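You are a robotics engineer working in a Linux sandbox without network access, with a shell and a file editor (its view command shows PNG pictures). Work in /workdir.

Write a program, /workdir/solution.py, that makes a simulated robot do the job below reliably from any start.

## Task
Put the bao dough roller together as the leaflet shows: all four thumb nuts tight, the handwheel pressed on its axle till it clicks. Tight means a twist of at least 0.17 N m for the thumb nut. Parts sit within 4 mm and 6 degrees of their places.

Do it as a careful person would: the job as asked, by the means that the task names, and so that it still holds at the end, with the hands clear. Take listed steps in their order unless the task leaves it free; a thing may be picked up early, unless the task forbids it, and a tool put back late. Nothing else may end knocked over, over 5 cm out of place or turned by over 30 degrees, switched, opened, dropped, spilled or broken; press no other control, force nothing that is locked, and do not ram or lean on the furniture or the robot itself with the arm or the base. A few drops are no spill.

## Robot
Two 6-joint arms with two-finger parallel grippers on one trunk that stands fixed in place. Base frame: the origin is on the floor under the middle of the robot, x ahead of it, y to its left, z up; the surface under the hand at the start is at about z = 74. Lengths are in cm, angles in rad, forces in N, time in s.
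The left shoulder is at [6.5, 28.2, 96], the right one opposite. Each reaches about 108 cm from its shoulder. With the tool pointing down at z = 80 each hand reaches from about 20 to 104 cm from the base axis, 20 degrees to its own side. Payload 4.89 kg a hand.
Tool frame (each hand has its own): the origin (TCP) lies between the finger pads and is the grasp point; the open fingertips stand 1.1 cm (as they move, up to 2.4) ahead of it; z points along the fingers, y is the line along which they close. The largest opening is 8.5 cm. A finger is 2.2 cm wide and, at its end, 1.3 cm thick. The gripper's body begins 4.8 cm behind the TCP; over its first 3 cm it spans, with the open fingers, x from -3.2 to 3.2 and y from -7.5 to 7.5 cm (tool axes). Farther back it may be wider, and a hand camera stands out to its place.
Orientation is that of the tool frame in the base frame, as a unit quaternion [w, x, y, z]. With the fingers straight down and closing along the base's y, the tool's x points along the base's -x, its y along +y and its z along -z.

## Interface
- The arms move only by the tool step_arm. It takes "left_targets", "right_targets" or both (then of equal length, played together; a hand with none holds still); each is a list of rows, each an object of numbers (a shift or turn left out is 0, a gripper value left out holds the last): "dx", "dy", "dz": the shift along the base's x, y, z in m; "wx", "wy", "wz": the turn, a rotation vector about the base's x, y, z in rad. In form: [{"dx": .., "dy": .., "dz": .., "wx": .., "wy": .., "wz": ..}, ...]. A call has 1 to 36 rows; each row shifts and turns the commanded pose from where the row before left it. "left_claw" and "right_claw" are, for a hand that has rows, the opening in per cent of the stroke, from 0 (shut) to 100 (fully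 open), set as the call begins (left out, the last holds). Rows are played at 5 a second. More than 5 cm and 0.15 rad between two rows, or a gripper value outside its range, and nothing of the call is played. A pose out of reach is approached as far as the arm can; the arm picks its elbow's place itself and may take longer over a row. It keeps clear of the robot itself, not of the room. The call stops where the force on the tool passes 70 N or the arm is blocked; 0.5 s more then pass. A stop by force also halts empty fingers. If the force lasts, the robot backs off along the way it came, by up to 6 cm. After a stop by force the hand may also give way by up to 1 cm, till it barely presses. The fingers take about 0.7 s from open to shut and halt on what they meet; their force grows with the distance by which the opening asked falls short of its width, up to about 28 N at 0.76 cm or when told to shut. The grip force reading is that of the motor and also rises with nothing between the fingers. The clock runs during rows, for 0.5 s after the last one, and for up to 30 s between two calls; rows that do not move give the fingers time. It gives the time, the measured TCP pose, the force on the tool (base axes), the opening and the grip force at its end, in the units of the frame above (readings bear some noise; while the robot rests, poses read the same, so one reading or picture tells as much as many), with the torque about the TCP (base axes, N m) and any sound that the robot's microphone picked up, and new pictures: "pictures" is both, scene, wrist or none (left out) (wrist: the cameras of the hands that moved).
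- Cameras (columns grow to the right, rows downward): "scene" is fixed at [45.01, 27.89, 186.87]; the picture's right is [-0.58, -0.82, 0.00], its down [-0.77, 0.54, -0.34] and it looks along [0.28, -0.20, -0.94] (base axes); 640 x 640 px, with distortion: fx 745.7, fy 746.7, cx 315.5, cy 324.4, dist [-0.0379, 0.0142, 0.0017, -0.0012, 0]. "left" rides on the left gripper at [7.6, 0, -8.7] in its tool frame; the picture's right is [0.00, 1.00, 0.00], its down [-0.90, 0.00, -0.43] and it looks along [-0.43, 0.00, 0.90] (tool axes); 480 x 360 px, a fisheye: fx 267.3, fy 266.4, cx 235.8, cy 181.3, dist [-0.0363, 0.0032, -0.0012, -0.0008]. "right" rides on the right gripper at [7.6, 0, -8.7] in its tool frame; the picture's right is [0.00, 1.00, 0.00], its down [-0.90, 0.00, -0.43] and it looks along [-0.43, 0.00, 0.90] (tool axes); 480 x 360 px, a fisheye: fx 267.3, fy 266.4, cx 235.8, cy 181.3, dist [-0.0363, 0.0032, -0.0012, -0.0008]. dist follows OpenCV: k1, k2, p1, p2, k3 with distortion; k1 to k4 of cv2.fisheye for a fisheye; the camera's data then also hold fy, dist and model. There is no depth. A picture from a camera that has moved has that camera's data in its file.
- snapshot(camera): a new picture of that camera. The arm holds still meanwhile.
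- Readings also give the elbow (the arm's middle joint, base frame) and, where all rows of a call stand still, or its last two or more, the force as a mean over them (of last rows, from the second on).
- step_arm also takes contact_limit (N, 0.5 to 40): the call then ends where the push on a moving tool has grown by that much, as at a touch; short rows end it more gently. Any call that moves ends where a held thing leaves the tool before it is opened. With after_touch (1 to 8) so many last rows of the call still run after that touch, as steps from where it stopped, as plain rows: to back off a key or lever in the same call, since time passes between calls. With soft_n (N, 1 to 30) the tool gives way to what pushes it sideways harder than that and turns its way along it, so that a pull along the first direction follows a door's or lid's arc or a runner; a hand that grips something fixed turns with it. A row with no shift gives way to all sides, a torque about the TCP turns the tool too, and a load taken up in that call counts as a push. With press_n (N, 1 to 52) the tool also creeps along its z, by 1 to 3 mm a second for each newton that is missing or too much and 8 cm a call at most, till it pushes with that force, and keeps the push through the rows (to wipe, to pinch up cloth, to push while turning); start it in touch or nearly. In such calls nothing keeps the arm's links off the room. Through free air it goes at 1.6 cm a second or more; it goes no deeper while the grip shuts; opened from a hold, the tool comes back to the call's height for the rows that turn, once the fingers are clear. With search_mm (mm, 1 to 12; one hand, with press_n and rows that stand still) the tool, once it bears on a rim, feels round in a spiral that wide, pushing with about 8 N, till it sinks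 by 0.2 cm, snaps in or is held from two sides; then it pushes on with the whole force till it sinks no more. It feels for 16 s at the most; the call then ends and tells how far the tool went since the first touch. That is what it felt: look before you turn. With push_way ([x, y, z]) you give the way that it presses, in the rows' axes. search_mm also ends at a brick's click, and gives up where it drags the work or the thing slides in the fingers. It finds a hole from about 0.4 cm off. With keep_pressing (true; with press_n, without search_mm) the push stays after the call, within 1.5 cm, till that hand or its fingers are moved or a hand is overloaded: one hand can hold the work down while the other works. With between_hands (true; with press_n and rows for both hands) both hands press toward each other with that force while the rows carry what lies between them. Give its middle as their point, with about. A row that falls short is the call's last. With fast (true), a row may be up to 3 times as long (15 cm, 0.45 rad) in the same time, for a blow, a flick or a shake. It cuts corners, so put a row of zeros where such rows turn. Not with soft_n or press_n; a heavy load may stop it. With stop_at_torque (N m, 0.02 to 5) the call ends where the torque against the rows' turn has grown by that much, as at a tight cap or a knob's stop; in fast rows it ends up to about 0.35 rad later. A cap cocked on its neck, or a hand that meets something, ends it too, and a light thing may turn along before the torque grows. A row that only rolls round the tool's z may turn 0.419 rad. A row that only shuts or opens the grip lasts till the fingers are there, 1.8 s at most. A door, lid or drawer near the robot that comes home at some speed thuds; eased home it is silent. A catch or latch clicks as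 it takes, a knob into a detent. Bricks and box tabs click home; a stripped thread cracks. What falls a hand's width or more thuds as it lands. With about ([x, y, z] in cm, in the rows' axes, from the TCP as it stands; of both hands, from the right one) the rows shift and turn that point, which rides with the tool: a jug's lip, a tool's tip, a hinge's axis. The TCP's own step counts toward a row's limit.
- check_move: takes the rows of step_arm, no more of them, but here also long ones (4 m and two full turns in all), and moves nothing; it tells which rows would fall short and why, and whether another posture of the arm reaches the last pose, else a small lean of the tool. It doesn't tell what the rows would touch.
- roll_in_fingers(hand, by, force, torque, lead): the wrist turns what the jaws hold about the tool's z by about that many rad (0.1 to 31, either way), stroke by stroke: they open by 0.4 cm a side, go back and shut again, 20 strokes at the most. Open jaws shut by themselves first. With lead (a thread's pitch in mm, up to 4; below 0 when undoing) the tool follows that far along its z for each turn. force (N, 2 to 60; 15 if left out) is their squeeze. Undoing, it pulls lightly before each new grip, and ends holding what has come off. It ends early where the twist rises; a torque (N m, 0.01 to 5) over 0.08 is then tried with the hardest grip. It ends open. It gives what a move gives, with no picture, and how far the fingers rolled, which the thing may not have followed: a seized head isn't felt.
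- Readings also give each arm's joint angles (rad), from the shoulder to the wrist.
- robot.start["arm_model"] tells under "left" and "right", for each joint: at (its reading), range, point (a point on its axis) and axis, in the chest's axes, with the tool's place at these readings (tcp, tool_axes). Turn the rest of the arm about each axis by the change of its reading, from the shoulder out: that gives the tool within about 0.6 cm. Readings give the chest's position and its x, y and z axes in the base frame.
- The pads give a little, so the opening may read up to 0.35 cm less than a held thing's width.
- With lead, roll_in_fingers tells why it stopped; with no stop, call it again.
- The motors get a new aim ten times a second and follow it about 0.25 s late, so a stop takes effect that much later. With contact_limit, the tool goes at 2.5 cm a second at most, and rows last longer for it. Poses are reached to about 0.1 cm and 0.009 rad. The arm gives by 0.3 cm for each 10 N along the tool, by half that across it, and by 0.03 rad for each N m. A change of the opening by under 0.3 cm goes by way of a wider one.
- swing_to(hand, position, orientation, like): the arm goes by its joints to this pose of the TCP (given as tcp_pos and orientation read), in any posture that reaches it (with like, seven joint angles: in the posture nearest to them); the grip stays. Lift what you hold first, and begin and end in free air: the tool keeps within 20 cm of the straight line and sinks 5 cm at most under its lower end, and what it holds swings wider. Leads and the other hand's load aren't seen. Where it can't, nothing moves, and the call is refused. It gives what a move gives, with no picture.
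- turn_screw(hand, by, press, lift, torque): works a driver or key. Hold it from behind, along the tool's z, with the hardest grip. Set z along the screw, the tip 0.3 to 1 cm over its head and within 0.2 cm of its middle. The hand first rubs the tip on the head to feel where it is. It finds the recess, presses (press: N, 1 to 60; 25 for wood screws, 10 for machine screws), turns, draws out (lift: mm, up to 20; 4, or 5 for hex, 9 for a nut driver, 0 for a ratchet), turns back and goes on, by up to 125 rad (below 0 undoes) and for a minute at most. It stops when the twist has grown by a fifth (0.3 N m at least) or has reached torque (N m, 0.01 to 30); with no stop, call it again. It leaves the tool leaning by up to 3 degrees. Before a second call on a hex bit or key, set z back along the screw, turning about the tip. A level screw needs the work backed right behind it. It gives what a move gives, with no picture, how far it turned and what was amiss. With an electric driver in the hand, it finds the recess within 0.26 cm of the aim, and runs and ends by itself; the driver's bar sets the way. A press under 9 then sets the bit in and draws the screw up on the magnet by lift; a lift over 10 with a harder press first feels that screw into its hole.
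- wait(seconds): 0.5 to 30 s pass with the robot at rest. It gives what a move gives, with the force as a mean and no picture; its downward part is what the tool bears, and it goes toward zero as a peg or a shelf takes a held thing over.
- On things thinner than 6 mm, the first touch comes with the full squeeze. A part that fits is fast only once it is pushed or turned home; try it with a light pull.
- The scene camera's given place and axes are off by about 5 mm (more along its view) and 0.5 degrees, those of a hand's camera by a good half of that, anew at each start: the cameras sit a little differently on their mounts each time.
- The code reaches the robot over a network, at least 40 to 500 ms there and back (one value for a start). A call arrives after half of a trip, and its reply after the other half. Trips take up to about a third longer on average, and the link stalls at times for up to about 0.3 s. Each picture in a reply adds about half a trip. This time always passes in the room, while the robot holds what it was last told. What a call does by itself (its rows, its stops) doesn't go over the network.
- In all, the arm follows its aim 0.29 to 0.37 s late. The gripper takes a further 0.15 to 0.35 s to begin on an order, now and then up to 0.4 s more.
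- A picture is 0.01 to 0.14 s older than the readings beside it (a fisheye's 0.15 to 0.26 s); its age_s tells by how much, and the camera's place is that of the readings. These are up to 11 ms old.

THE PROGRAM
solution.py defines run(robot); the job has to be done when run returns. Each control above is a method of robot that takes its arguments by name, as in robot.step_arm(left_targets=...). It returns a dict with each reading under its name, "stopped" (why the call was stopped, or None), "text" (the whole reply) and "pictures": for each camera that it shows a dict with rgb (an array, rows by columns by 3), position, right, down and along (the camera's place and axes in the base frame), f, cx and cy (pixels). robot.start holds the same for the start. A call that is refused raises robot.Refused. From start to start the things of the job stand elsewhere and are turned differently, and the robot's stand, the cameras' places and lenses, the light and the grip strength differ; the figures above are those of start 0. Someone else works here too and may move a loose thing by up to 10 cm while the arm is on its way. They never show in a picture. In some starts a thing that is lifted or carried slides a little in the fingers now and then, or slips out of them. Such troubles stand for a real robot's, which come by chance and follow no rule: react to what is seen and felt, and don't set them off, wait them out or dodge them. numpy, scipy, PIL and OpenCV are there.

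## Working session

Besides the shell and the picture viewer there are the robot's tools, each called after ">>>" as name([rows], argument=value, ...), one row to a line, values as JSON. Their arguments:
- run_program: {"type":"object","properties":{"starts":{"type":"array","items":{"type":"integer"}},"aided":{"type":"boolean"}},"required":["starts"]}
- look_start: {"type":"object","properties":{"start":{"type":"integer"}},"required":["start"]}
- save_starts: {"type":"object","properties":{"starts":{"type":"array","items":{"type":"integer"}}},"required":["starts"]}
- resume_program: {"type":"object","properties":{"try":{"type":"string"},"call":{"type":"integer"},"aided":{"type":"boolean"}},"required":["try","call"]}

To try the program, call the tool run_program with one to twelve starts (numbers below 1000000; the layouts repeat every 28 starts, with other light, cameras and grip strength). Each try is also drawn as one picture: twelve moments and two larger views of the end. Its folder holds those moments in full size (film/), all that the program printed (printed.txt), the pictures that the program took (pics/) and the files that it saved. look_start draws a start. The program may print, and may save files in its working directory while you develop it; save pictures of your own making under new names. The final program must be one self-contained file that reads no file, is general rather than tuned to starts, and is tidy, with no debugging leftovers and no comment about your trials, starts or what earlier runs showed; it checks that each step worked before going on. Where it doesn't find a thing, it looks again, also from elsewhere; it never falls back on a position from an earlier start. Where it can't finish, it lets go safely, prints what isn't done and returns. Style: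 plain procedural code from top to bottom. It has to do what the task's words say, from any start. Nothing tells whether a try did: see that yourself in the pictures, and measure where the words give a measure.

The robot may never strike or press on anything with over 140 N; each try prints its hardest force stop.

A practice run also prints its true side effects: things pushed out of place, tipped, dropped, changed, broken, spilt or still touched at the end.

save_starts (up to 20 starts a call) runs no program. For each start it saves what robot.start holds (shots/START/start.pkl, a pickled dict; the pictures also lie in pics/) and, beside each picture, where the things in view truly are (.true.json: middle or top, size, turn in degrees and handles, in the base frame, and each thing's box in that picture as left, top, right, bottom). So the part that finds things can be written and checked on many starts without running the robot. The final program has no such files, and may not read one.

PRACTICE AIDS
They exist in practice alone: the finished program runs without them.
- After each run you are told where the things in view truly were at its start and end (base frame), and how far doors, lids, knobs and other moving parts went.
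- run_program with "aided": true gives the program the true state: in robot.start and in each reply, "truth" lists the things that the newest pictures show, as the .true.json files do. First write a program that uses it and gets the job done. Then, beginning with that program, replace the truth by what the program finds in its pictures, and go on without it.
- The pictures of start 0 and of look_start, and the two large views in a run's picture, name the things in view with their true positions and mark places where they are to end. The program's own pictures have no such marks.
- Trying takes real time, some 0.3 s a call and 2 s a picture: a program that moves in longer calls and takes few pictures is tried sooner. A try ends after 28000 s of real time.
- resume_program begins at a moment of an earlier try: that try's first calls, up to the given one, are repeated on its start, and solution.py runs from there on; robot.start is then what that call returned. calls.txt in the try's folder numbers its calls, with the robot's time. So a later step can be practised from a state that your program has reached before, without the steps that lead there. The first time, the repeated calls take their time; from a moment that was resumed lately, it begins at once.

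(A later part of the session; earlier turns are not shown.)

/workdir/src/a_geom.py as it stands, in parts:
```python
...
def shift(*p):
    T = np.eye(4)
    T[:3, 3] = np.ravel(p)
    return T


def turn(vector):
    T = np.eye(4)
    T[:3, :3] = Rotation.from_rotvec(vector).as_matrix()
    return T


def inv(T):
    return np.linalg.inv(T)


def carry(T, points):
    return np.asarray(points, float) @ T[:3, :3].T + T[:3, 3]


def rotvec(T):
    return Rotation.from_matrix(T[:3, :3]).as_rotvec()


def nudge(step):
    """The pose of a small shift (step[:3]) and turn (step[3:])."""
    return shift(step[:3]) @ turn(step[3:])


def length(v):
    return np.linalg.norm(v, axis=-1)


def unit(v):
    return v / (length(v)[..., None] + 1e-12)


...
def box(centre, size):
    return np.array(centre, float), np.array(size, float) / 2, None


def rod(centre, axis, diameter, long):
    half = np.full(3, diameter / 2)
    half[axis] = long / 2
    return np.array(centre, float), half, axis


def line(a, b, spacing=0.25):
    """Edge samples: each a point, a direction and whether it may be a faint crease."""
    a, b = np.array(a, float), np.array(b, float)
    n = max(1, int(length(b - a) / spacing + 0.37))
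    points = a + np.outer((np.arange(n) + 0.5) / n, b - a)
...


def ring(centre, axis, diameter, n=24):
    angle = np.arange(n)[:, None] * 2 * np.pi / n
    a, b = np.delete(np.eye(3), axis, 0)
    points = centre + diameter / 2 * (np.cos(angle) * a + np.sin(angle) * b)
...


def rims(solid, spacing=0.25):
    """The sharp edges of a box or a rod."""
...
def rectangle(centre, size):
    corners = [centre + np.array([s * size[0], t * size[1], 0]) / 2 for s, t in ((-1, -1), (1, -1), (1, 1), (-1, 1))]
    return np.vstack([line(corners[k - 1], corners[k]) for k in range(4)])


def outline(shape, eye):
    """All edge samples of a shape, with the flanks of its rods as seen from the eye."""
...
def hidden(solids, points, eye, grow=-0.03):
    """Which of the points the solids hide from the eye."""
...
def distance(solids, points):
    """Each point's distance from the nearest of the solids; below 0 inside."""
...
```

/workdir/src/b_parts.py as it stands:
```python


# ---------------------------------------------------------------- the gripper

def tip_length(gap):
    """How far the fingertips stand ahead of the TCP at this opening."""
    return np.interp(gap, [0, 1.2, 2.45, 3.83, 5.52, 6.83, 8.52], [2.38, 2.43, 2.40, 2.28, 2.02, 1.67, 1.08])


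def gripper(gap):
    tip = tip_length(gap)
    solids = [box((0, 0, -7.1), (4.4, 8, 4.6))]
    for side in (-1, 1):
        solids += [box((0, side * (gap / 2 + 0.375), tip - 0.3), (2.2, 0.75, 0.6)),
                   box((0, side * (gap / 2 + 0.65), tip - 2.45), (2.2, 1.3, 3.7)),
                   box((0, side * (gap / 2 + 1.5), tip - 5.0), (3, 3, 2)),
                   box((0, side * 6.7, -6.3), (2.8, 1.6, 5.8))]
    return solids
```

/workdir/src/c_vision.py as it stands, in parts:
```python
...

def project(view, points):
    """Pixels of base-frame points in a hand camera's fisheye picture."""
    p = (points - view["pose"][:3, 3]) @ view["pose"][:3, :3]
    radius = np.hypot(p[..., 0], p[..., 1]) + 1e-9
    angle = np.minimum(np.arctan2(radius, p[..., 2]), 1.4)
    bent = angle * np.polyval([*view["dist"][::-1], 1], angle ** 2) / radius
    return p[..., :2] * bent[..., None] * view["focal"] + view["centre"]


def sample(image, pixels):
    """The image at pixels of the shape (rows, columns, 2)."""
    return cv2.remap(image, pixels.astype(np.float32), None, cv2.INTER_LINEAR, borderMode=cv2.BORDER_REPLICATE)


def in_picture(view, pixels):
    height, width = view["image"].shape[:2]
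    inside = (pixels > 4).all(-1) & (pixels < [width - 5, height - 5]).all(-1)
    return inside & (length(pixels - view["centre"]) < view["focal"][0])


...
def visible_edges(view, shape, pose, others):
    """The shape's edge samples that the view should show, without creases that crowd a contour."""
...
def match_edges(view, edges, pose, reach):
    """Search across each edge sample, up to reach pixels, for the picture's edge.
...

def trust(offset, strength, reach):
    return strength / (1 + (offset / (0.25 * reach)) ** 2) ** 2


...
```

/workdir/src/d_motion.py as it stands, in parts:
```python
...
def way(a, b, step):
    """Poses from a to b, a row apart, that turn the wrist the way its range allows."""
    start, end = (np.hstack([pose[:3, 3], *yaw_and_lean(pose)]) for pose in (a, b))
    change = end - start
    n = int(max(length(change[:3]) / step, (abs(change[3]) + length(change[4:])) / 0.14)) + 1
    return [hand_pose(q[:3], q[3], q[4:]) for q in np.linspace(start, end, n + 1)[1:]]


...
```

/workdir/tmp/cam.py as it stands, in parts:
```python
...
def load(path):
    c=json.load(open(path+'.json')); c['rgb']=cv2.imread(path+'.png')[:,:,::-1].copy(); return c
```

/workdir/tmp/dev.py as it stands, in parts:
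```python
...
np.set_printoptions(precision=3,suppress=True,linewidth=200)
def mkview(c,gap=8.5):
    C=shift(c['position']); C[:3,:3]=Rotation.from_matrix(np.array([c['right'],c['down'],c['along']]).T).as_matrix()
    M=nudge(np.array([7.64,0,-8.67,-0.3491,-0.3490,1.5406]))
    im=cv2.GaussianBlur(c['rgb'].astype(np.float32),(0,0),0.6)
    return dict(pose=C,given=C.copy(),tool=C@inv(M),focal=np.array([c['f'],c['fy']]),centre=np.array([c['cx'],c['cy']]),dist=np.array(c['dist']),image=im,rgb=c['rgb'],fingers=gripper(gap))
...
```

View /workdir/tmp/a.png

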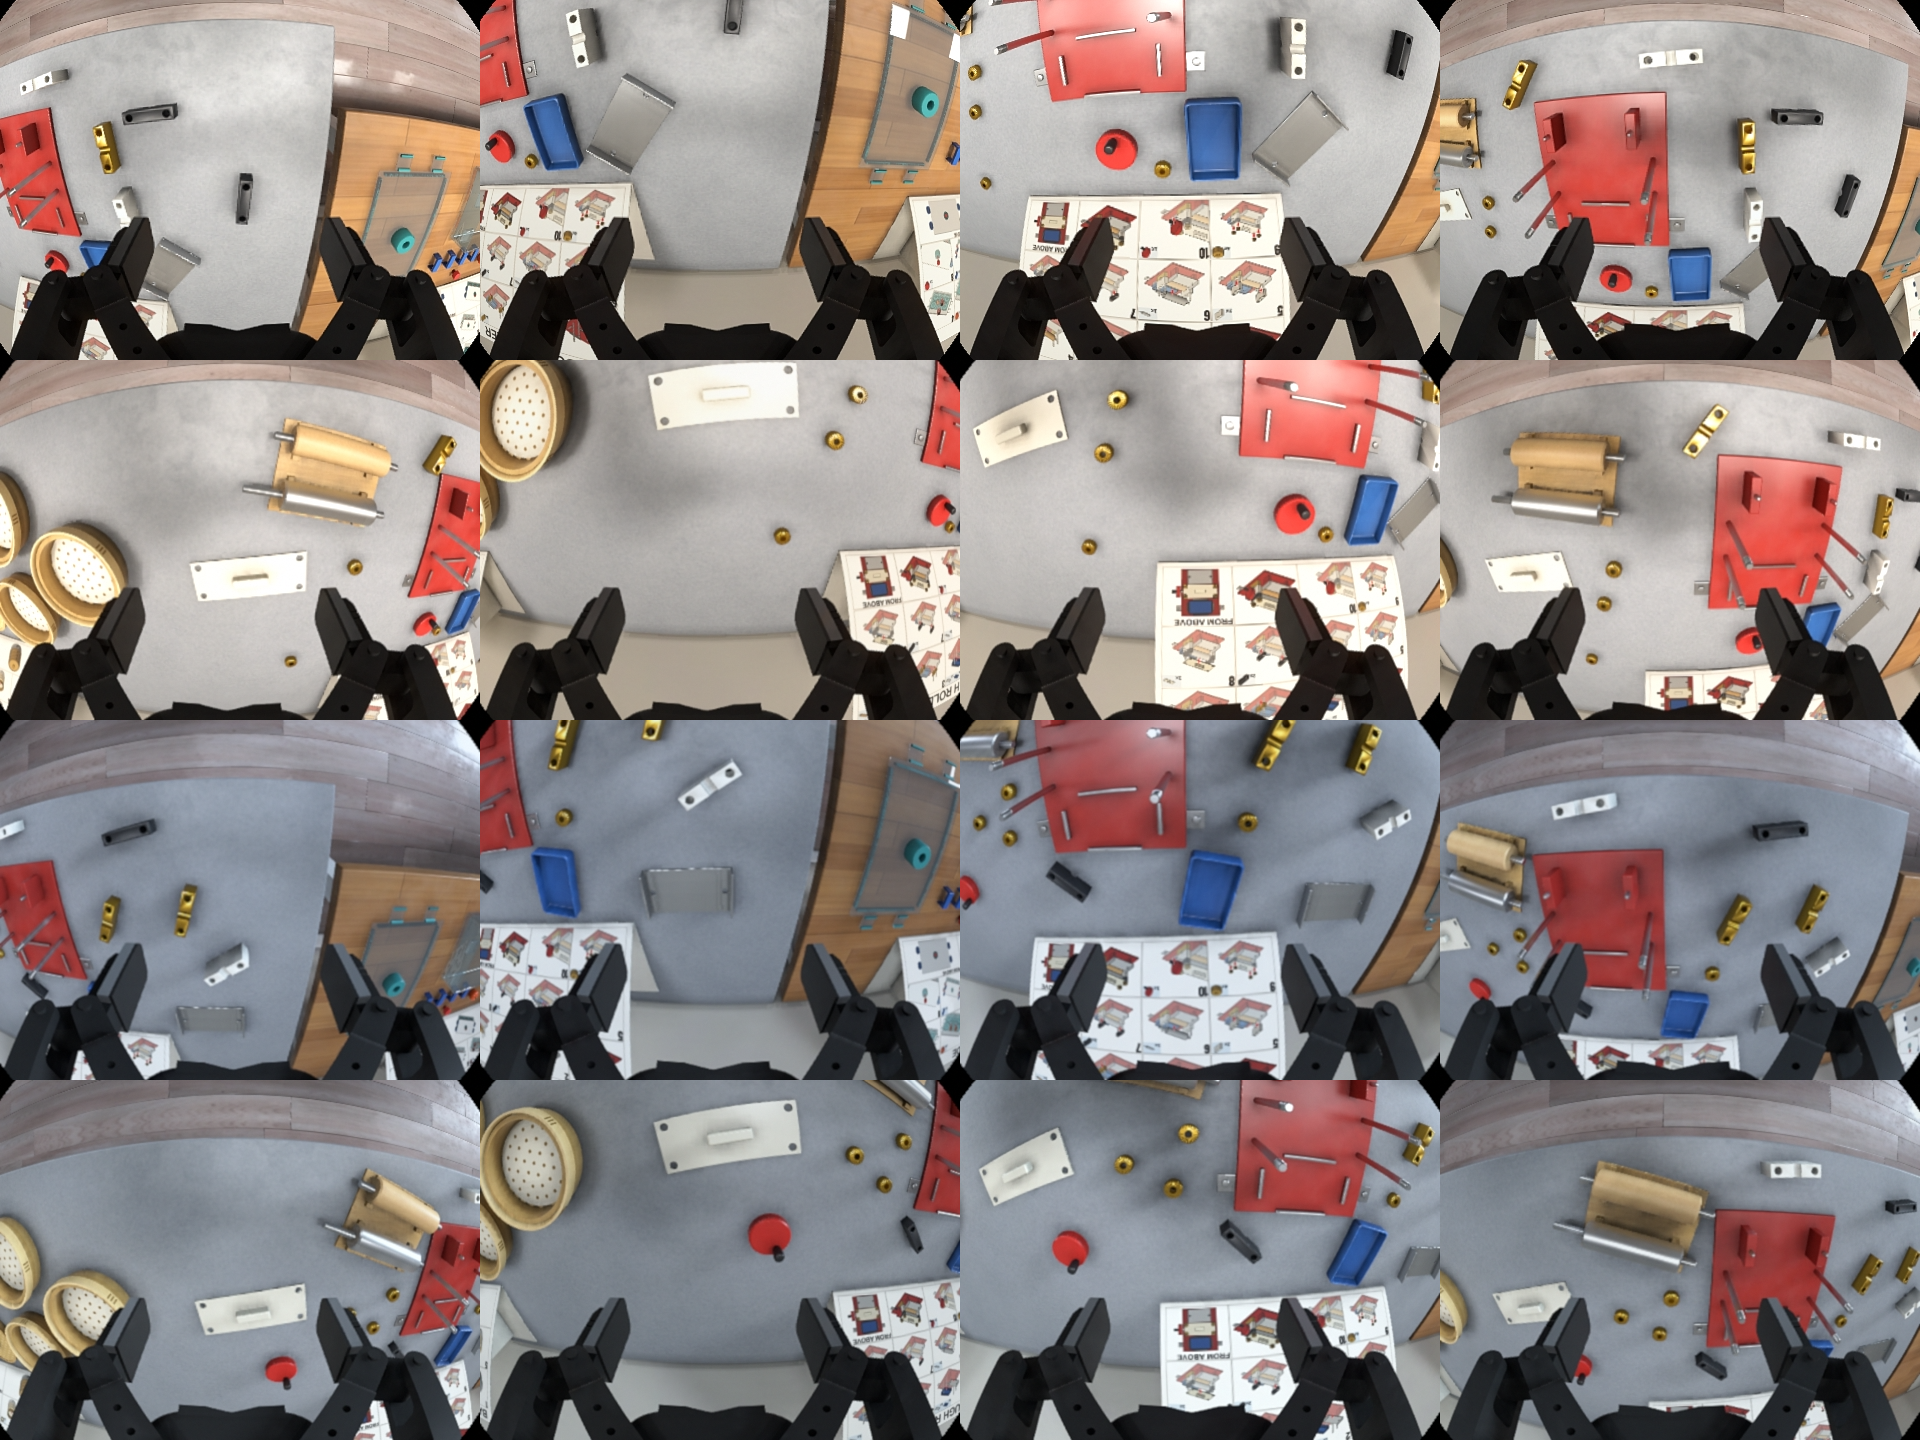

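```bash
cd /workdir
cat >> src/b_parts.py <<'EOF'


# ---------------------------------------------------------------- the things
# Each is drawn as it sits in the finished roller, with its origin under its middle:
# x runs from the feed shelf to the dough tray, y to the left, z up.

TABLE = 74.0
STUDS = [(u, v) for v in (7, -7) for u in (-2.4, 2.4)]
STUD_TOP = 11.6


def shape_of(colour, solids, marks=(), plain=None):
    """solids make up the body; the edges are those of the first plain of them and the marks."""
    return {"colour": colour, "solids": solids, "edges": np.vstack([*map(rims, solids[:plain]), *marks])}


def base_shape():
    plate = box((0.3, 0, 0.5), (22.6, 17.6, 0.5))
    posts = [box((-7.1, v, 2.65), (4.1, 1.05, 3.8)) for v in (-5, 5)]
    pins = [rod((-7.1, v, 5.25), 2, 0.55, 1.3) for v in (-5, 5)]
    studs = [rod((u, v, 6.1), 2, 0.77, 10.7) for u, v in STUDS]
    rails = [((7.48, s * 5.93, 1.5), (3.8, 0.34)) for s in (-1, 1)]
    rails += [((7.48 + s * 3.69, 0, 1.5), (0.34, 7)) for s in (-1, 1)]
    tabs = [((8, s * 9.9, 0.37), (2.3, 2.05)) for s in (-1, 1)]
    low = [box((c[0], c[1], c[2] / 2), (*size, c[2])) for c, size in rails + tabs]
    marks = [rectangle(*r) for r in rails + tabs] + [ring((u, v, STUD_TOP), 2, 0.6, 12) for u, v in STUDS]
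    return shape_of("red", [plate] + posts + pins + studs + low, marks, plain=3)


def block_shape(colour, height, grooves):
    """grooves: the heights of the faces that have a half-round bearing."""
    marks = [ring((u, 0, z), 2, 0.95) for u in (-2.4, 2.4) for z in (0, height)]
    for z in grooves:
        marks += [line((u, -0.8, z), (u, 0.8, z), 0.2) for u in (-0.5, 0.5)]
        for v in (-0.8, 0.8):
            arc = ring((0, v, z), 1, 1.0)
            marks.append(arc[(arc[:, 2] > 0.1) & (arc[:, 2] < height - 0.1)])
    shape = shape_of(colour, [box((0, 0, height / 2), (6.6, 1.6, height))], marks)
    edges = shape["edges"]
    cut = (np.abs(edges[:, 0]) < 0.5) & (edges[:, 6] > 0) & np.isin(edges[:, 2].round(2), grooves)
    return {**shape, "edges": edges[~cut]}


def roller_solids(right_end, x=0.0, z=1.8):
    return [rod((x, 0, z), 1, 3.6, 11.8), rod((x, (8.2 - right_end) / 2, z), 1, 0.98, 8.2 + right_end)]


REST = box((0, 0, 0.25), (11.6, 13, 0.5))
SHAPES = {
    "base": base_shape(),
    "leaflet": shape_of("pale", [box((14.85, 0, -0.1), (29.7, 42, 0.2))]),
    "full rest": shape_of("wood", [REST] + roller_solids(8.2, -3.3, 2.3) + roller_solids(10.6, 3.3, 2.3)),
    "rest": shape_of("wood", [REST] + [box((0, v, 0.9), (11, 1.0, 0.9)) for v in (-4.8, 4.8)], plain=1),
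    "dough tray": shape_of("blue", [box((0, 0, 1.1), (6.5, 10.9, 2.1))]),
    "feed shelf": shape_of("grey", [box((0, 0, 0.2), (7.2, 12, 0.4))]
                           + [box((0, v, 1), (7.2, 0.3, 2)) for v in (-5.85, 5.85)],
                           [ring((0, v, z), 2, 0.75) for v in (-5, 5) for z in (0, 0.4)]),
    "brass block": block_shape("gold", 2.6, [2.6]),
    "white block": block_shape("pale", 4.0, [0, 4.0]),
    "black block": block_shape("dark", 2.4, [0]),
    "wooden roller": shape_of("wood", roller_solids(8.2)),
    "steel roller": shape_of("grey", roller_solids(10.6)),
    "finger guard": shape_of("pale", [box((0, 0, 0.2), (6.6, 16, 0.4)), box((0, 0, 1.15), (1.3, 4.9, 1.5))],
                             [ring((u, v, z), 2, 0.96) for u, v in STUDS for z in (0, 0.4)]),
    "thumb nut": shape_of("gold", [rod((0, 0, 0.7), 2, 2.1, 1.3)], [ring((0, 0, z), 2, 0.8) for z in (0, 1.4)]),
    "handwheel": shape_of("red", [rod((0, 0, 0.85), 2, 5.6, 1.6), rod((1.75, 0, 2.9), 2, 1.36, 2.5)]),
}
EOF
cat > src/c2_find.py <<'EOF'


def calibrate(views, base):
    """Fit the base's pose and the camera's true place on its mount to views from all sides."""
    shape, correction = SHAPES["base"], np.eye(4)
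    stiffness = 1 / np.array([3, 3, 1e-3, 1e-5, 1e-5, 0.2] + [0.4] * 3 + [0.006] * 3) ** 2
    for reach in (14, 14, 10, 10, 7, 7, 5, 4, 3, 3, 2, 2, 2):
        found = []
        for view in views:
            view = {**view, "pose": view["pose"] @ correction}
            edges = visible_edges(view, shape, base, ())
            if len(edges):
                points, slope, offset, strength = match_edges(view, edges, base, reach)
                J = [leverage(pose, points, sign * slope) for pose, sign in ((base, 1), (view["pose"], -1))]
                found.append((np.hstack(J), offset, strength))
        J, offset, strength = map(np.concatenate, zip(*found))
        moved = np.r_[np.zeros(6), correction[:3, 3], rotvec(correction)]
        step, support = solve(J, offset, strength, reach, stiffness, moved)
        base, correction = base @ nudge(step[:6]), correction @ nudge(step[6:])
    return base, correction, support


# ---------------------------------------------------------------- finding things on the table

CELL = 0.25
COLOURS = ("red", "blue", "gold", "wood", "dark", "pale", "grey")


def colour_maps(image, table_colour):
    """How much each pixel is of each of the COLOURS, from 0 to 1; the table counts as grey."""
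    red, green, blue = np.moveaxis(np.log((image + 6) / (table_colour + 6)), -1, 0)
    warm, yellow, light = red - green, green - blue, (red + green + blue) / 3
    plain = 1 - (np.hypot(warm, yellow) - 0.15) / 0.15
    maps = [(warm - 0.35) / 0.25,
            (blue - red - 0.3) / 0.25,
            np.minimum((yellow - 0.3) / 0.25, (0.7 - warm) / 0.2),
            np.minimum((yellow - 0.15) / 0.15, (0.6 - warm) / 0.2),
            np.minimum((-light - 0.35) / 0.35, plain + 1),
            np.minimum((light + 0.15) / 0.3, plain),
            np.minimum((light + 0.9) / 0.3, plain)]
    return np.clip(np.stack(maps, -1), 0, 1).astype(np.float32)


def plan_view(views, low, high, height):
    """The plane at this height from above, averaged over the views: edges by 8 directions, then COLOURS."""
    xs, ys = (np.arange(low[k], high[k], CELL) for k in (0, 1))
    points = np.stack(np.broadcast_arrays(xs[:, None], ys, TABLE + height), -1)
    total = np.zeros((len(xs), len(ys), 8 + len(COLOURS)), np.float32)
    weights = np.full((len(xs), len(ys), 1), 0.02, np.float32)
    angles = np.arange(8, dtype=np.float32) * np.pi / 4
    for view in views:
        pixels = project(view, points).astype(np.float32)
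        steep = np.clip(unit(view["pose"][:3, 3] - points)[..., 2:], 0, 1).astype(np.float32)
        weight = sample(view["clear"], pixels)[..., None] * steep ** 4
        image = sample(view["image"], pixels)
        gx, gy = (cv2.Sobel(image, -1, *d) / (4 * image.mean(-1, keepdims=True) + 120) for d in ((0, 1), (1, 0)))
        a, b = (gx * gx - gy * gy).sum(-1, keepdims=True), (2 * gx * gy).sum(-1, keepdims=True)
        size = np.hypot(a, b) + 1e-9
        aligned = np.maximum((a * np.cos(angles) + b * np.sin(angles)) / size, 0) ** 2
        edges = cv2.dilate(aligned * np.clip((np.sqrt(size) - 0.03) / 0.12, 0, 1), np.ones((3, 3)))
        total += weight * np.dstack([edges, colour_maps(image, view["table colour"])])
        weights += weight
    return total / weights


def stencil(shape, lie):
    """Level edges and some points of the upper surface of a shape that lies on the table in this way."""
    back = inv(lie)
    eye = carry(back, 1000 * Z)
    edges = outline(shape, eye)
    edges = edges[~hidden(shape["solids"], edges[:, :3] + 0.5 * back[:3, 2], eye, 0.03)]
    points, along = carry(lie, edges[:, :3]), edges[:, 3:6] @ lie[:3, :3].T
    keep = np.flatnonzero((np.abs(along[:, 2]) < 0.5) & (points[:, 2] < 7))
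    keep = keep[::len(keep) // 120 + 1]
    span = length(points[keep, :2]).max()
    grid = np.linspace(-span, span, 48)
    column = np.stack(np.meshgrid(grid, grid, np.arange(6.6, 0, -0.15), indexing="ij"), -1)
    inside = distance(shape["solids"], carry(back, column)) < 0.05
    covered = inside.any(-1) & ~inside[..., 0]
    covered = cv2.erode(covered.astype(np.uint8), np.ones((3, 3))) > 0
    surface = column[covered][np.arange(covered.sum()), inside[covered].argmax(-1)]
    surface = surface[np.random.default_rng(0).permutation(len(surface))[:24]]
    return points[keep], np.arctan2(along[keep, 0], -along[keep, 1]), surface, span


def candidates(shape, lie, views, low, high, plans, count):
    """The likeliest poses of the shape with its origin between the corners low and high."""
    points, normals, surface, span = stencil(shape, lie)
    margin = 13
    points = np.vstack([surface, points])
    levels, level = np.unique((points[:, 2] / 0.7).round() * 0.7, return_inverse=True)
    for height in levels:
        if height not in plans:
            plans[height] = plan_view(views, low - margin, high + margin, height)
    maps = np.stack([plans[height] for height in levels])
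    spots = np.stack(np.meshgrid(*(np.arange(margin, high[k] - low[k] + margin, 2 * CELL) / CELL for k in (0, 1)),
                                 indexing="ij"), -1).reshape(-1, 2).round().astype(int)
    strides = np.array(maps.strides) // maps.itemsize
    starts, n = spots @ strides[1:3], len(surface)
    best, best_yaw = np.zeros(len(spots)), np.zeros(len(spots))
    for yaw in np.linspace(-np.pi, np.pi, int(10 * span) + 8, endpoint=False):
        cells = (carry(turn(yaw * Z), points)[:, :2] / CELL).round().astype(int)
        channel = np.r_[[8 + COLOURS.index(shape["colour"])] * n, ((normals + yaw) * 8 / np.pi).round().astype(int) % 8]
        index = level * strides[0] + cells @ strides[1:3] + channel
        colour = maps.take(starts[:, None] + index[:n], mode="clip").mean(1)
        likely = np.flatnonzero(colour > 0.3)
        score = colour[likely] * maps.take(starts[likely, None] + index[n:], mode="clip").mean(1)
        better = score > best[likely]
        best[likely[better]], best_yaw[likely[better]] = score[better], yaw
    poses = []
    while len(poses) < count and best.max() > 0.1:
        k = best.argmax()
        poses.append(shift(*(spots[k] * CELL + low - margin), TABLE) @ turn(best_yaw[k] * Z) @ lie)
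        if DEBUG: print('      cand',poses[-1][:2,3],round(np.degrees(best_yaw[k])),best[k].round(2))
        best[length(spots - spots[k]) * CELL < 1.5] = 0
    return poses
EOF
python3 - <<'EOF'
s=open('/workdir/src/c_vision.py').read()
old=s[s.index('def trust'):]
new='''def leverage(pose, points, slope):
    """How the matched edges move in the picture as the pose shifts along and turns about its own axes."""
    slope = slope @ pose[:3, :3]
    return np.hstack([slope, np.cross(carry(inv(pose), points), slope)])


def solve(J, offset, strength, reach, stiffness, moved):
    """The step that best explains the offsets, wrong matches aside, and the share of edges that it explains."""
    step = np.zeros(J.shape[1])
    for _ in range(4):
        weighted = J.T * strength / (1 + ((offset - J @ step) / (0.25 * reach)) ** 2) ** 2 / reach
        step = np.linalg.solve(weighted @ J + np.diag(stiffness), weighted @ offset - stiffness * moved)
    return step, float(np.mean(strength * np.exp(-(offset - J @ step) ** 2)))


def fit(shape, pose, views, leeway, others=(), reaches=(6, 6, 4, 4, 3, 2, 2, 2), axes=None):
    """Move the pose till the shape's edges lie on those of the pictures.

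    leeway: how far it may move along and about each of the axes (a frame; level and at its origin if left out).
    Gives the pose and the share of its edges that were found.
    """
    start = shift(pose[:3, 3]) if axes is None else axes
    frame, own = start, inv(start) @ pose
    stiffness = 1 / (np.array(leeway, float) + 1e-5) ** 2
    for k, reach in enumerate(reaches):
        pose = frame @ own
        if k % 3 == 0:
            edges = [visible_edges(view, shape, pose, others) for view in views]
        if sum(len(e) for e in edges) < 12:
            return pose, 0.0
        found = [match_edges(view, e, pose, reach) for view, e in zip(views, edges) if len(e)]
        points, slope, offset, strength = map(np.concatenate, zip(*found))
        moved = inv(start) @ frame
        step, support = solve(leverage(frame, points, slope), offset, strength, reach, stiffness,
                              np.r_[moved[:3, 3], rotvec(moved)])
        frame = frame @ nudge(step)
    return frame @ own, support
'''
s=s.replace(old,new)
s=s.replace('''def project(view, points):''','''def make_view(picture, tool_pose, mount, gap):
    """A hand camera's picture with the camera's pose and with what the fingers leave clear of it."""
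    view = {"image": cv2.GaussianBlur(picture["rgb"].astype(np.float32), (0, 0), 0.6),
            "focal": np.array([picture["f"], picture["fy"]]), "centre": np.array([picture["cx"], picture["cy"]]),
            "dist": picture["dist"], "pose": tool_pose @ mount, "tool": tool_pose, "fingers": gripper(gap)}
    height, width = view["image"].shape[:2]
    clear = in_picture(view, np.stack(np.meshgrid(np.arange(width), np.arange(height)), -1)).astype(np.uint8)
    for centre, half, _ in view["fingers"]:
        rim = carry(tool_pose, rims((centre, half + 0.15, None), 1.0)[:, :3])
        cv2.fillConvexPoly(clear, cv2.convexHull(project(view, rim).astype(np.int32)), 0)
    view["clear"] = clear.astype(np.float32)
    pixels = view["image"][clear > 0][::7]
    view["table colour"] = np.median(pixels[np.ptp(pixels, axis=1) < 0.3 * pixels.max(1)], axis=0)
    return view


def project(view, points):''',1)
open('/workdir/src/c_vision.py','w').write(s)
s=open('/workdir/tmp/dev.py').read()
s=s.replace("def mkview(c,gap=8.5):","""DEBUG=0
MOUNT=nudge(np.array([7.63,0,-8.68,-0.3487,-0.3487,1.5415]))
def toolof(r,h):
    w,*xyz=r[h+'_orientation']; return shift(r[h+'_tcp_pos'])@turn(Rotation.from_quat([*xyz,w]).as_rotvec())
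def viewof(r,h,mount=MOUNT):
    v=make_view(r['pictures'][h],toolof(r,h),mount,r[h+'_finger_gap']); v['rgb']=r['pictures'][h]['rgb']; return v
def mkview(c,gap=8.5):""")
open('/workdir/tmp/dev.py','w').write(s)
EOF
cat > tmp/t3.py <<'EOF'
for f in ('src/a_geom.py','src/b_parts.py','src/c_vision.py','src/c2_find.py','tmp/dev.py'): exec(open('/workdir/'+f).read())
LOW,HIGH=np.array([52.,-56]),np.array([112.,56])
for s in sys.argv[1:]:
    truth,log=pickle.load(open(f'runs/009_start{s}/survey.pkl','rb'))
    t=time.time()
    V=[viewof(r,h) for h,r in log]
    b=candidates(SHAPES['base'],np.eye(4),V[:4],LOW,HIGH,{},1)[0]
    print(s,'base',b[:2,3],rotvec(b)[2].round(3),round(time.time()-t,1))
    mounts={}
    for h,vs in (('left',V[:7]),('right',V[7:])):
        B,c,sup=calibrate(vs,b); mounts[h]=MOUNT@c
        print('  ',h,B[:3,3],rotvec(B)[2].round(4),c[:3,3],rotvec(c)*100,round(sup,2),round(time.time()-t,1))
    V=[viewof(r,h,mounts[h]) for h,r in log]
    pickle.dump((truth,V,B),open(f'tmp/views{s}.pkl','wb'))
EOF
OMP_NUM_THREADS=1 python3 tmp/t3.py 3 7 13 19 22 27
```

```text
3 base [79.5 -8. ] -0.021 7.7
   left [79.515 -7.961 74.   ] 0.0002 [-0.145  0.228 -0.319] [-0.855  0.494  0.234] 0.85 11.7
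   right [79.512 -7.963 74.   ] 0.0013 [ 0.135 -0.325 -0.352] [-0.42   0.539 -0.071] 0.84 15.9
7 base [79.5  1.5] -0.021 6.4
   left [79.511  2.014 74.   ] -0.0 [ 0.069 -0.045 -0.03 ] [-0.548  0.413 -0.179] 0.77 10.5
   right [79.487  1.985 74.   ] -0.0 [ 0.133  0.132 -0.659] [-0.24   0.223  0.071] 0.8 14.7
13 base [74.5 -3. ] -0.021 6.6
   left [74.516 -3.001 74.   ] -0.0001 [-0.016  0.413 -0.536] [-0.114  0.353  0.214] 0.73 10.4
   right [74.496 -3.023 74.   ] 0.0003 [0.375 0.093 0.222] [-0.297 -0.091  0.325] 0.79 14.5
19 base [79.   6.5] -0.021 6.2
   left [79.505  7.015 74.   ] -0.0017 [ 0.491  0.136 -0.004] [-0.536  0.127 -0.538] 0.85 10.2
   right [79.513  6.966 74.   ] -0.0004 [ 0.254 -0.524  0.266] [-0.758  0.277 -0.032] 0.85 14.6
22 base [74.5  2. ] -0.021 7.3
   left [74.5    2.042 74.   ] -0.0009 [ 0.036  0.112 -0.715] [-0.584 -0.276  0.264] 0.84 11.6
   right [74.496  2.022 74.   ] 0.002 [ 0.225 -0.257 -0.242] [-0.107  0.761 -0.015] 0.85 15.8
27 base [74.5 12. ] -0.021 6.4
   left [74.495 12.026 74.   ] -0.0008 [ 0.222  0.313 -0.781] [-0.155  0.124 -0.08 ] 0.83 10.7
   right [74.483 12.032 74.   ] 0.0007 [-0.026  0.184  0.041] [-0.46  -0.167 -0.593] 0.83 14.3
```

```bash
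cd /workdir; ls; ls src tmp runs; wc -l src/*
```

```text
pics
runs
shots
solution.py
src
start0
tmp
runs:
003_start1
004_start0
005_start0
006_start0
007_start0
008_start0
009_start13
009_start19
009_start22
009_start27
009_start3
009_start7

src:
a_geom.py
b_parts.py
c2_find.py
c_vision.py
d_motion.py

tmp:
a.png
b.png
base_lib.py
cad.py
cal0.pkl
cal1.pkl
cam.py
dev.py
m0.png
m12.png
m18.png
m24.png
m6.png
survey_run.py
t1.py
t2.py
t3.py
views13.pkl
views19.pkl
views22.pkl
views27.pkl
views3.pkl
views7.pkl
  140 src/a_geom.py
   85 src/b_parts.py
  116 src/c2_find.py
  128 src/c_vision.py
   83 src/d_motion.py
  552 total
```

```bash
cd /workdir; cat src/a_geom.py src/b_parts.py
```

```text
import cv2
import numpy as np
from scipy.spatial.transform import Rotation

X, Y, Z = np.eye(3)


# ---------------------------------------------------------------- poses (4 x 4, cm)

def shift(*p):
    T = np.eye(4)
    T[:3, 3] = np.ravel(p)
    return T


def turn(vector):
    T = np.eye(4)
    T[:3, :3] = Rotation.from_rotvec(vector).as_matrix()
    return T


def inv(T):
    return np.linalg.inv(T)


def carry(T, points):
    return np.asarray(points, float) @ T[:3, :3].T + T[:3, 3]


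def rotvec(T):
    return Rotation.from_matrix(T[:3, :3]).as_rotvec()


def nudge(step):
    """The pose of a small shift (step[:3]) and turn (step[3:])."""
    return shift(step[:3]) @ turn(step[3:])


def length(v):
    return np.linalg.norm(v, axis=-1)


def unit(v):
    return v / (length(v)[..., None] + 1e-12)


def wrap(angle):
    return (angle + np.pi) % (2 * np.pi) - np.pi


# ---------------------------------------------------------------- shapes

def box(centre, size):
    return np.array(centre, float), np.array(size, float) / 2, None


def rod(centre, axis, diameter, long):
    half = np.full(3, diameter / 2)
    half[axis] = long / 2
    return np.array(centre, float), half, axis


def line(a, b, spacing=0.25):
    """Edge samples: each a point, a direction and whether it may be a faint crease."""
    a, b = np.array(a, float), np.array(b, float)
    n = max(1, int(length(b - a) / spacing + 0.37))
    points = a + np.outer((np.arange(n) + 0.5) / n, b - a)
    return np.hstack([points, np.tile(unit(b - a), (n, 1)), np.zeros((n, 1))])


def ring(centre, axis, diameter, n=24):
    angle = np.arange(n)[:, None] * 2 * np.pi / n
    a, b = np.delete(np.eye(3), axis, 0)
    points = centre + diameter / 2 * (np.cos(angle) * a + np.sin(angle) * b)
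    return np.hstack([points, np.cos(angle) * b - np.sin(angle) * a, np.zeros((n, 1))])


def rims(solid, spacing=0.25):
    """The sharp edges of a box or a rod."""
    centre, half, axis = solid
    edges = []
    if axis is None:
        for k in range(3):
            a, b, c = np.roll(np.diag(half), k, 0)
            edges += [line(centre + s * b + t * c - a, centre + s * b + t * c + a, spacing)
                      for s in (-1, 1) for t in (-1, 1)]
    else:
        along, diameter = half[axis] * np.eye(3)[axis], 2 * half[axis - 1]
        edges = [ring(centre + s * along, axis, diameter, int(10 * diameter + 6.37)) for s in (-1, 1)]
    return np.vstack(edges) + np.eye(7)[6]


def rectangle(centre, size):
    corners = [centre + np.array([s * size[0], t * size[1], 0]) / 2 for s, t in ((-1, -1), (1, -1), (1, 1), (-1, 1))]
    return np.vstack([line(corners[k - 1], corners[k]) for k in range(4)])


def outline(shape, eye):
    """All edge samples of a shape, with the flanks of its rods as seen from the eye."""
    edges = [shape["edges"]]
    for centre, half, axis in shape["solids"]:
        if axis is not None:
            along, radius = np.eye(3)[axis], half[axis - 1]
            toward = (eye - centre) * (1 - along)
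            if length(toward) > 1.5 * radius:
                sine = radius / length(toward)
                for side in (-1, 1):
                    flank = centre + radius * (sine * unit(toward)
                                               + side * np.sqrt(1 - sine ** 2) * np.cross(along, unit(toward)))
                    edges.append(line(flank - half * along, flank + half * along))
    return np.vstack(edges)


def hidden(solids, points, eye, grow=-0.03):
    """Which of the points the solids hide from the eye."""
    ray = eye - points + 1e-9
    out = np.zeros(len(points), bool)
    for centre, half, axis in solids:
        q, half = points - centre, half + grow
        t1, t2 = (-half - q) / ray, (half - q) / ray
        enter, leave = np.minimum(t1, t2).max(1), np.maximum(t1, t2).min(1)
        if axis is not None:
            flat_q, flat_ray = np.delete(q, axis, 1), np.delete(ray, axis, 1)
            a, b = (flat_ray ** 2).sum(1), (flat_q * flat_ray).sum(1)
            root = np.sqrt(np.maximum(b * b - a * ((flat_q ** 2).sum(1) - half[axis - 1] ** 2), 0))
            enter, leave = np.maximum(enter, (-b - root) / a), np.minimum(leave, (-b + root) / a)
        out |= (leave > np.maximum(enter, 0)) & (enter < 1)
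    return out


def distance(solids, points):
    """Each point's distance from the nearest of the solids; below 0 inside."""
    nearest = np.full(points.shape[:-1], np.inf)
    for centre, half, axis in solids:
        q = np.abs(points - centre) - half
        if axis is not None:
            radial = length(np.delete(points - centre, axis, -1)) - half[axis - 1]
            q = np.stack([q[..., axis], radial], -1)
        nearest = np.minimum(nearest, length(np.maximum(q, 0)) + np.minimum(q.max(-1), 0))
    return nearest


# ---------------------------------------------------------------- the gripper

def tip_length(gap):
    """How far the fingertips stand ahead of the TCP at this opening."""
    return np.interp(gap, [0, 1.2, 2.45, 3.83, 5.52, 6.83, 8.52], [2.38, 2.43, 2.40, 2.28, 2.02, 1.67, 1.08])


def gripper(gap):
    tip = tip_length(gap)
    solids = [box((0, 0, -7.1), (4.4, 8, 4.6))]
    for side in (-1, 1):
        solids += [box((0, side * (gap / 2 + 0.375), tip - 0.3), (2.2, 0.75, 0.6)),
                   box((0, side * (gap / 2 + 0.65), tip - 2.45), (2.2, 1.3, 3.7)),
                   box((0, side * (gap / 2 + 1.5), tip - 5.0), (3, 3, 2)),
                   box((0, side * 6.7, -6.3), (2.8, 1.6, 5.8))]
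    return solids


# ---------------------------------------------------------------- the things
# Each is drawn as it sits in the finished roller, with its origin under its middle:
# x runs from the feed shelf to the dough tray, y to the left, z up.

TABLE = 74.0
STUDS = [(u, v) for v in (7, -7) for u in (-2.4, 2.4)]
STUD_TOP = 11.6


def shape_of(colour, solids, marks=(), plain=None):
    """solids make up the body; the edges are those of the first plain of them and the marks."""
    return {"colour": colour, "solids": solids, "edges": np.vstack([*map(rims, solids[:plain]), *marks])}


def base_shape():
    plate = box((0.3, 0, 0.5), (22.6, 17.6, 0.5))
    posts = [box((-7.1, v, 2.65), (4.1, 1.05, 3.8)) for v in (-5, 5)]
    pins = [rod((-7.1, v, 5.25), 2, 0.55, 1.3) for v in (-5, 5)]
    studs = [rod((u, v, 6.1), 2, 0.77, 10.7) for u, v in STUDS]
    rails = [((7.48, s * 5.93, 1.5), (3.8, 0.34)) for s in (-1, 1)]
    rails += [((7.48 + s * 3.69, 0, 1.5), (0.34, 7)) for s in (-1, 1)]
    tabs = [((8, s * 9.9, 0.37), (2.3, 2.05)) for s in (-1, 1)]
    low = [box((c[0], c[1], c[2] / 2), (*size, c[2])) for c, size in rails + tabs]
    marks = [rectangle(*r) for r in rails + tabs] + [ring((u, v, STUD_TOP), 2, 0.6, 12) for u, v in STUDS]
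    return shape_of("red", [plate] + posts + pins + studs + low, marks, plain=3)


def block_shape(colour, height, grooves):
    """grooves: the heights of the faces that have a half-round bearing."""
    marks = [ring((u, 0, z), 2, 0.95) for u in (-2.4, 2.4) for z in (0, height)]
    for z in grooves:
        marks += [line((u, -0.8, z), (u, 0.8, z), 0.2) for u in (-0.5, 0.5)]
        for v in (-0.8, 0.8):
            arc = ring((0, v, z), 1, 1.0)
            marks.append(arc[(arc[:, 2] > 0.1) & (arc[:, 2] < height - 0.1)])
    shape = shape_of(colour, [box((0, 0, height / 2), (6.6, 1.6, height))], marks)
    edges = shape["edges"]
    cut = (np.abs(edges[:, 0]) < 0.5) & (edges[:, 6] > 0) & np.isin(edges[:, 2].round(2), grooves)
    return {**shape, "edges": edges[~cut]}


def roller_solids(right_end, x=0.0, z=1.8):
    return [rod((x, 0, z), 1, 3.6, 11.8), rod((x, (8.2 - right_end) / 2, z), 1, 0.98, 8.2 + right_end)]


REST = box((0, 0, 0.25), (11.6, 13, 0.5))
SHAPES = {
    "base": base_shape(),
    "leaflet": shape_of("pale", [box((14.85, 0, -0.1), (29.7, 42, 0.2))]),
    "full rest": shape_of("wood", [REST] + roller_solids(8.2, -3.3, 2.3) + roller_solids(10.6, 3.3, 2.3)),
    "rest": shape_of("wood", [REST] + [box((0, v, 0.9), (11, 1.0, 0.9)) for v in (-4.8, 4.8)], plain=1),
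    "dough tray": shape_of("blue", [box((0, 0, 1.1), (6.5, 10.9, 2.1))]),
    "feed shelf": shape_of("grey", [box((0, 0, 0.2), (7.2, 12, 0.4))]
                           + [box((0, v, 1), (7.2, 0.3, 2)) for v in (-5.85, 5.85)],
                           [ring((0, v, z), 2, 0.75) for v in (-5, 5) for z in (0, 0.4)]),
    "brass block": block_shape("gold", 2.6, [2.6]),
    "white block": block_shape("pale", 4.0, [0, 4.0]),
    "black block": block_shape("dark", 2.4, [0]),
    "wooden roller": shape_of("wood", roller_solids(8.2)),
    "steel roller": shape_of("grey", roller_solids(10.6)),
    "finger guard": shape_of("pale", [box((0, 0, 0.2), (6.6, 16, 0.4)), box((0, 0, 1.15), (1.3, 4.9, 1.5))],
                             [ring((u, v, z), 2, 0.96) for u, v in STUDS for z in (0, 0.4)]),
    "thumb nut": shape_of("gold", [rod((0, 0, 0.7), 2, 2.1, 1.3)], [ring((0, 0, z), 2, 0.8) for z in (0, 1.4)]),
    "handwheel": shape_of("red", [rod((0, 0, 0.85), 2, 5.6, 1.6), rod((1.75, 0, 2.9), 2, 1.36, 2.5)]),
}
```

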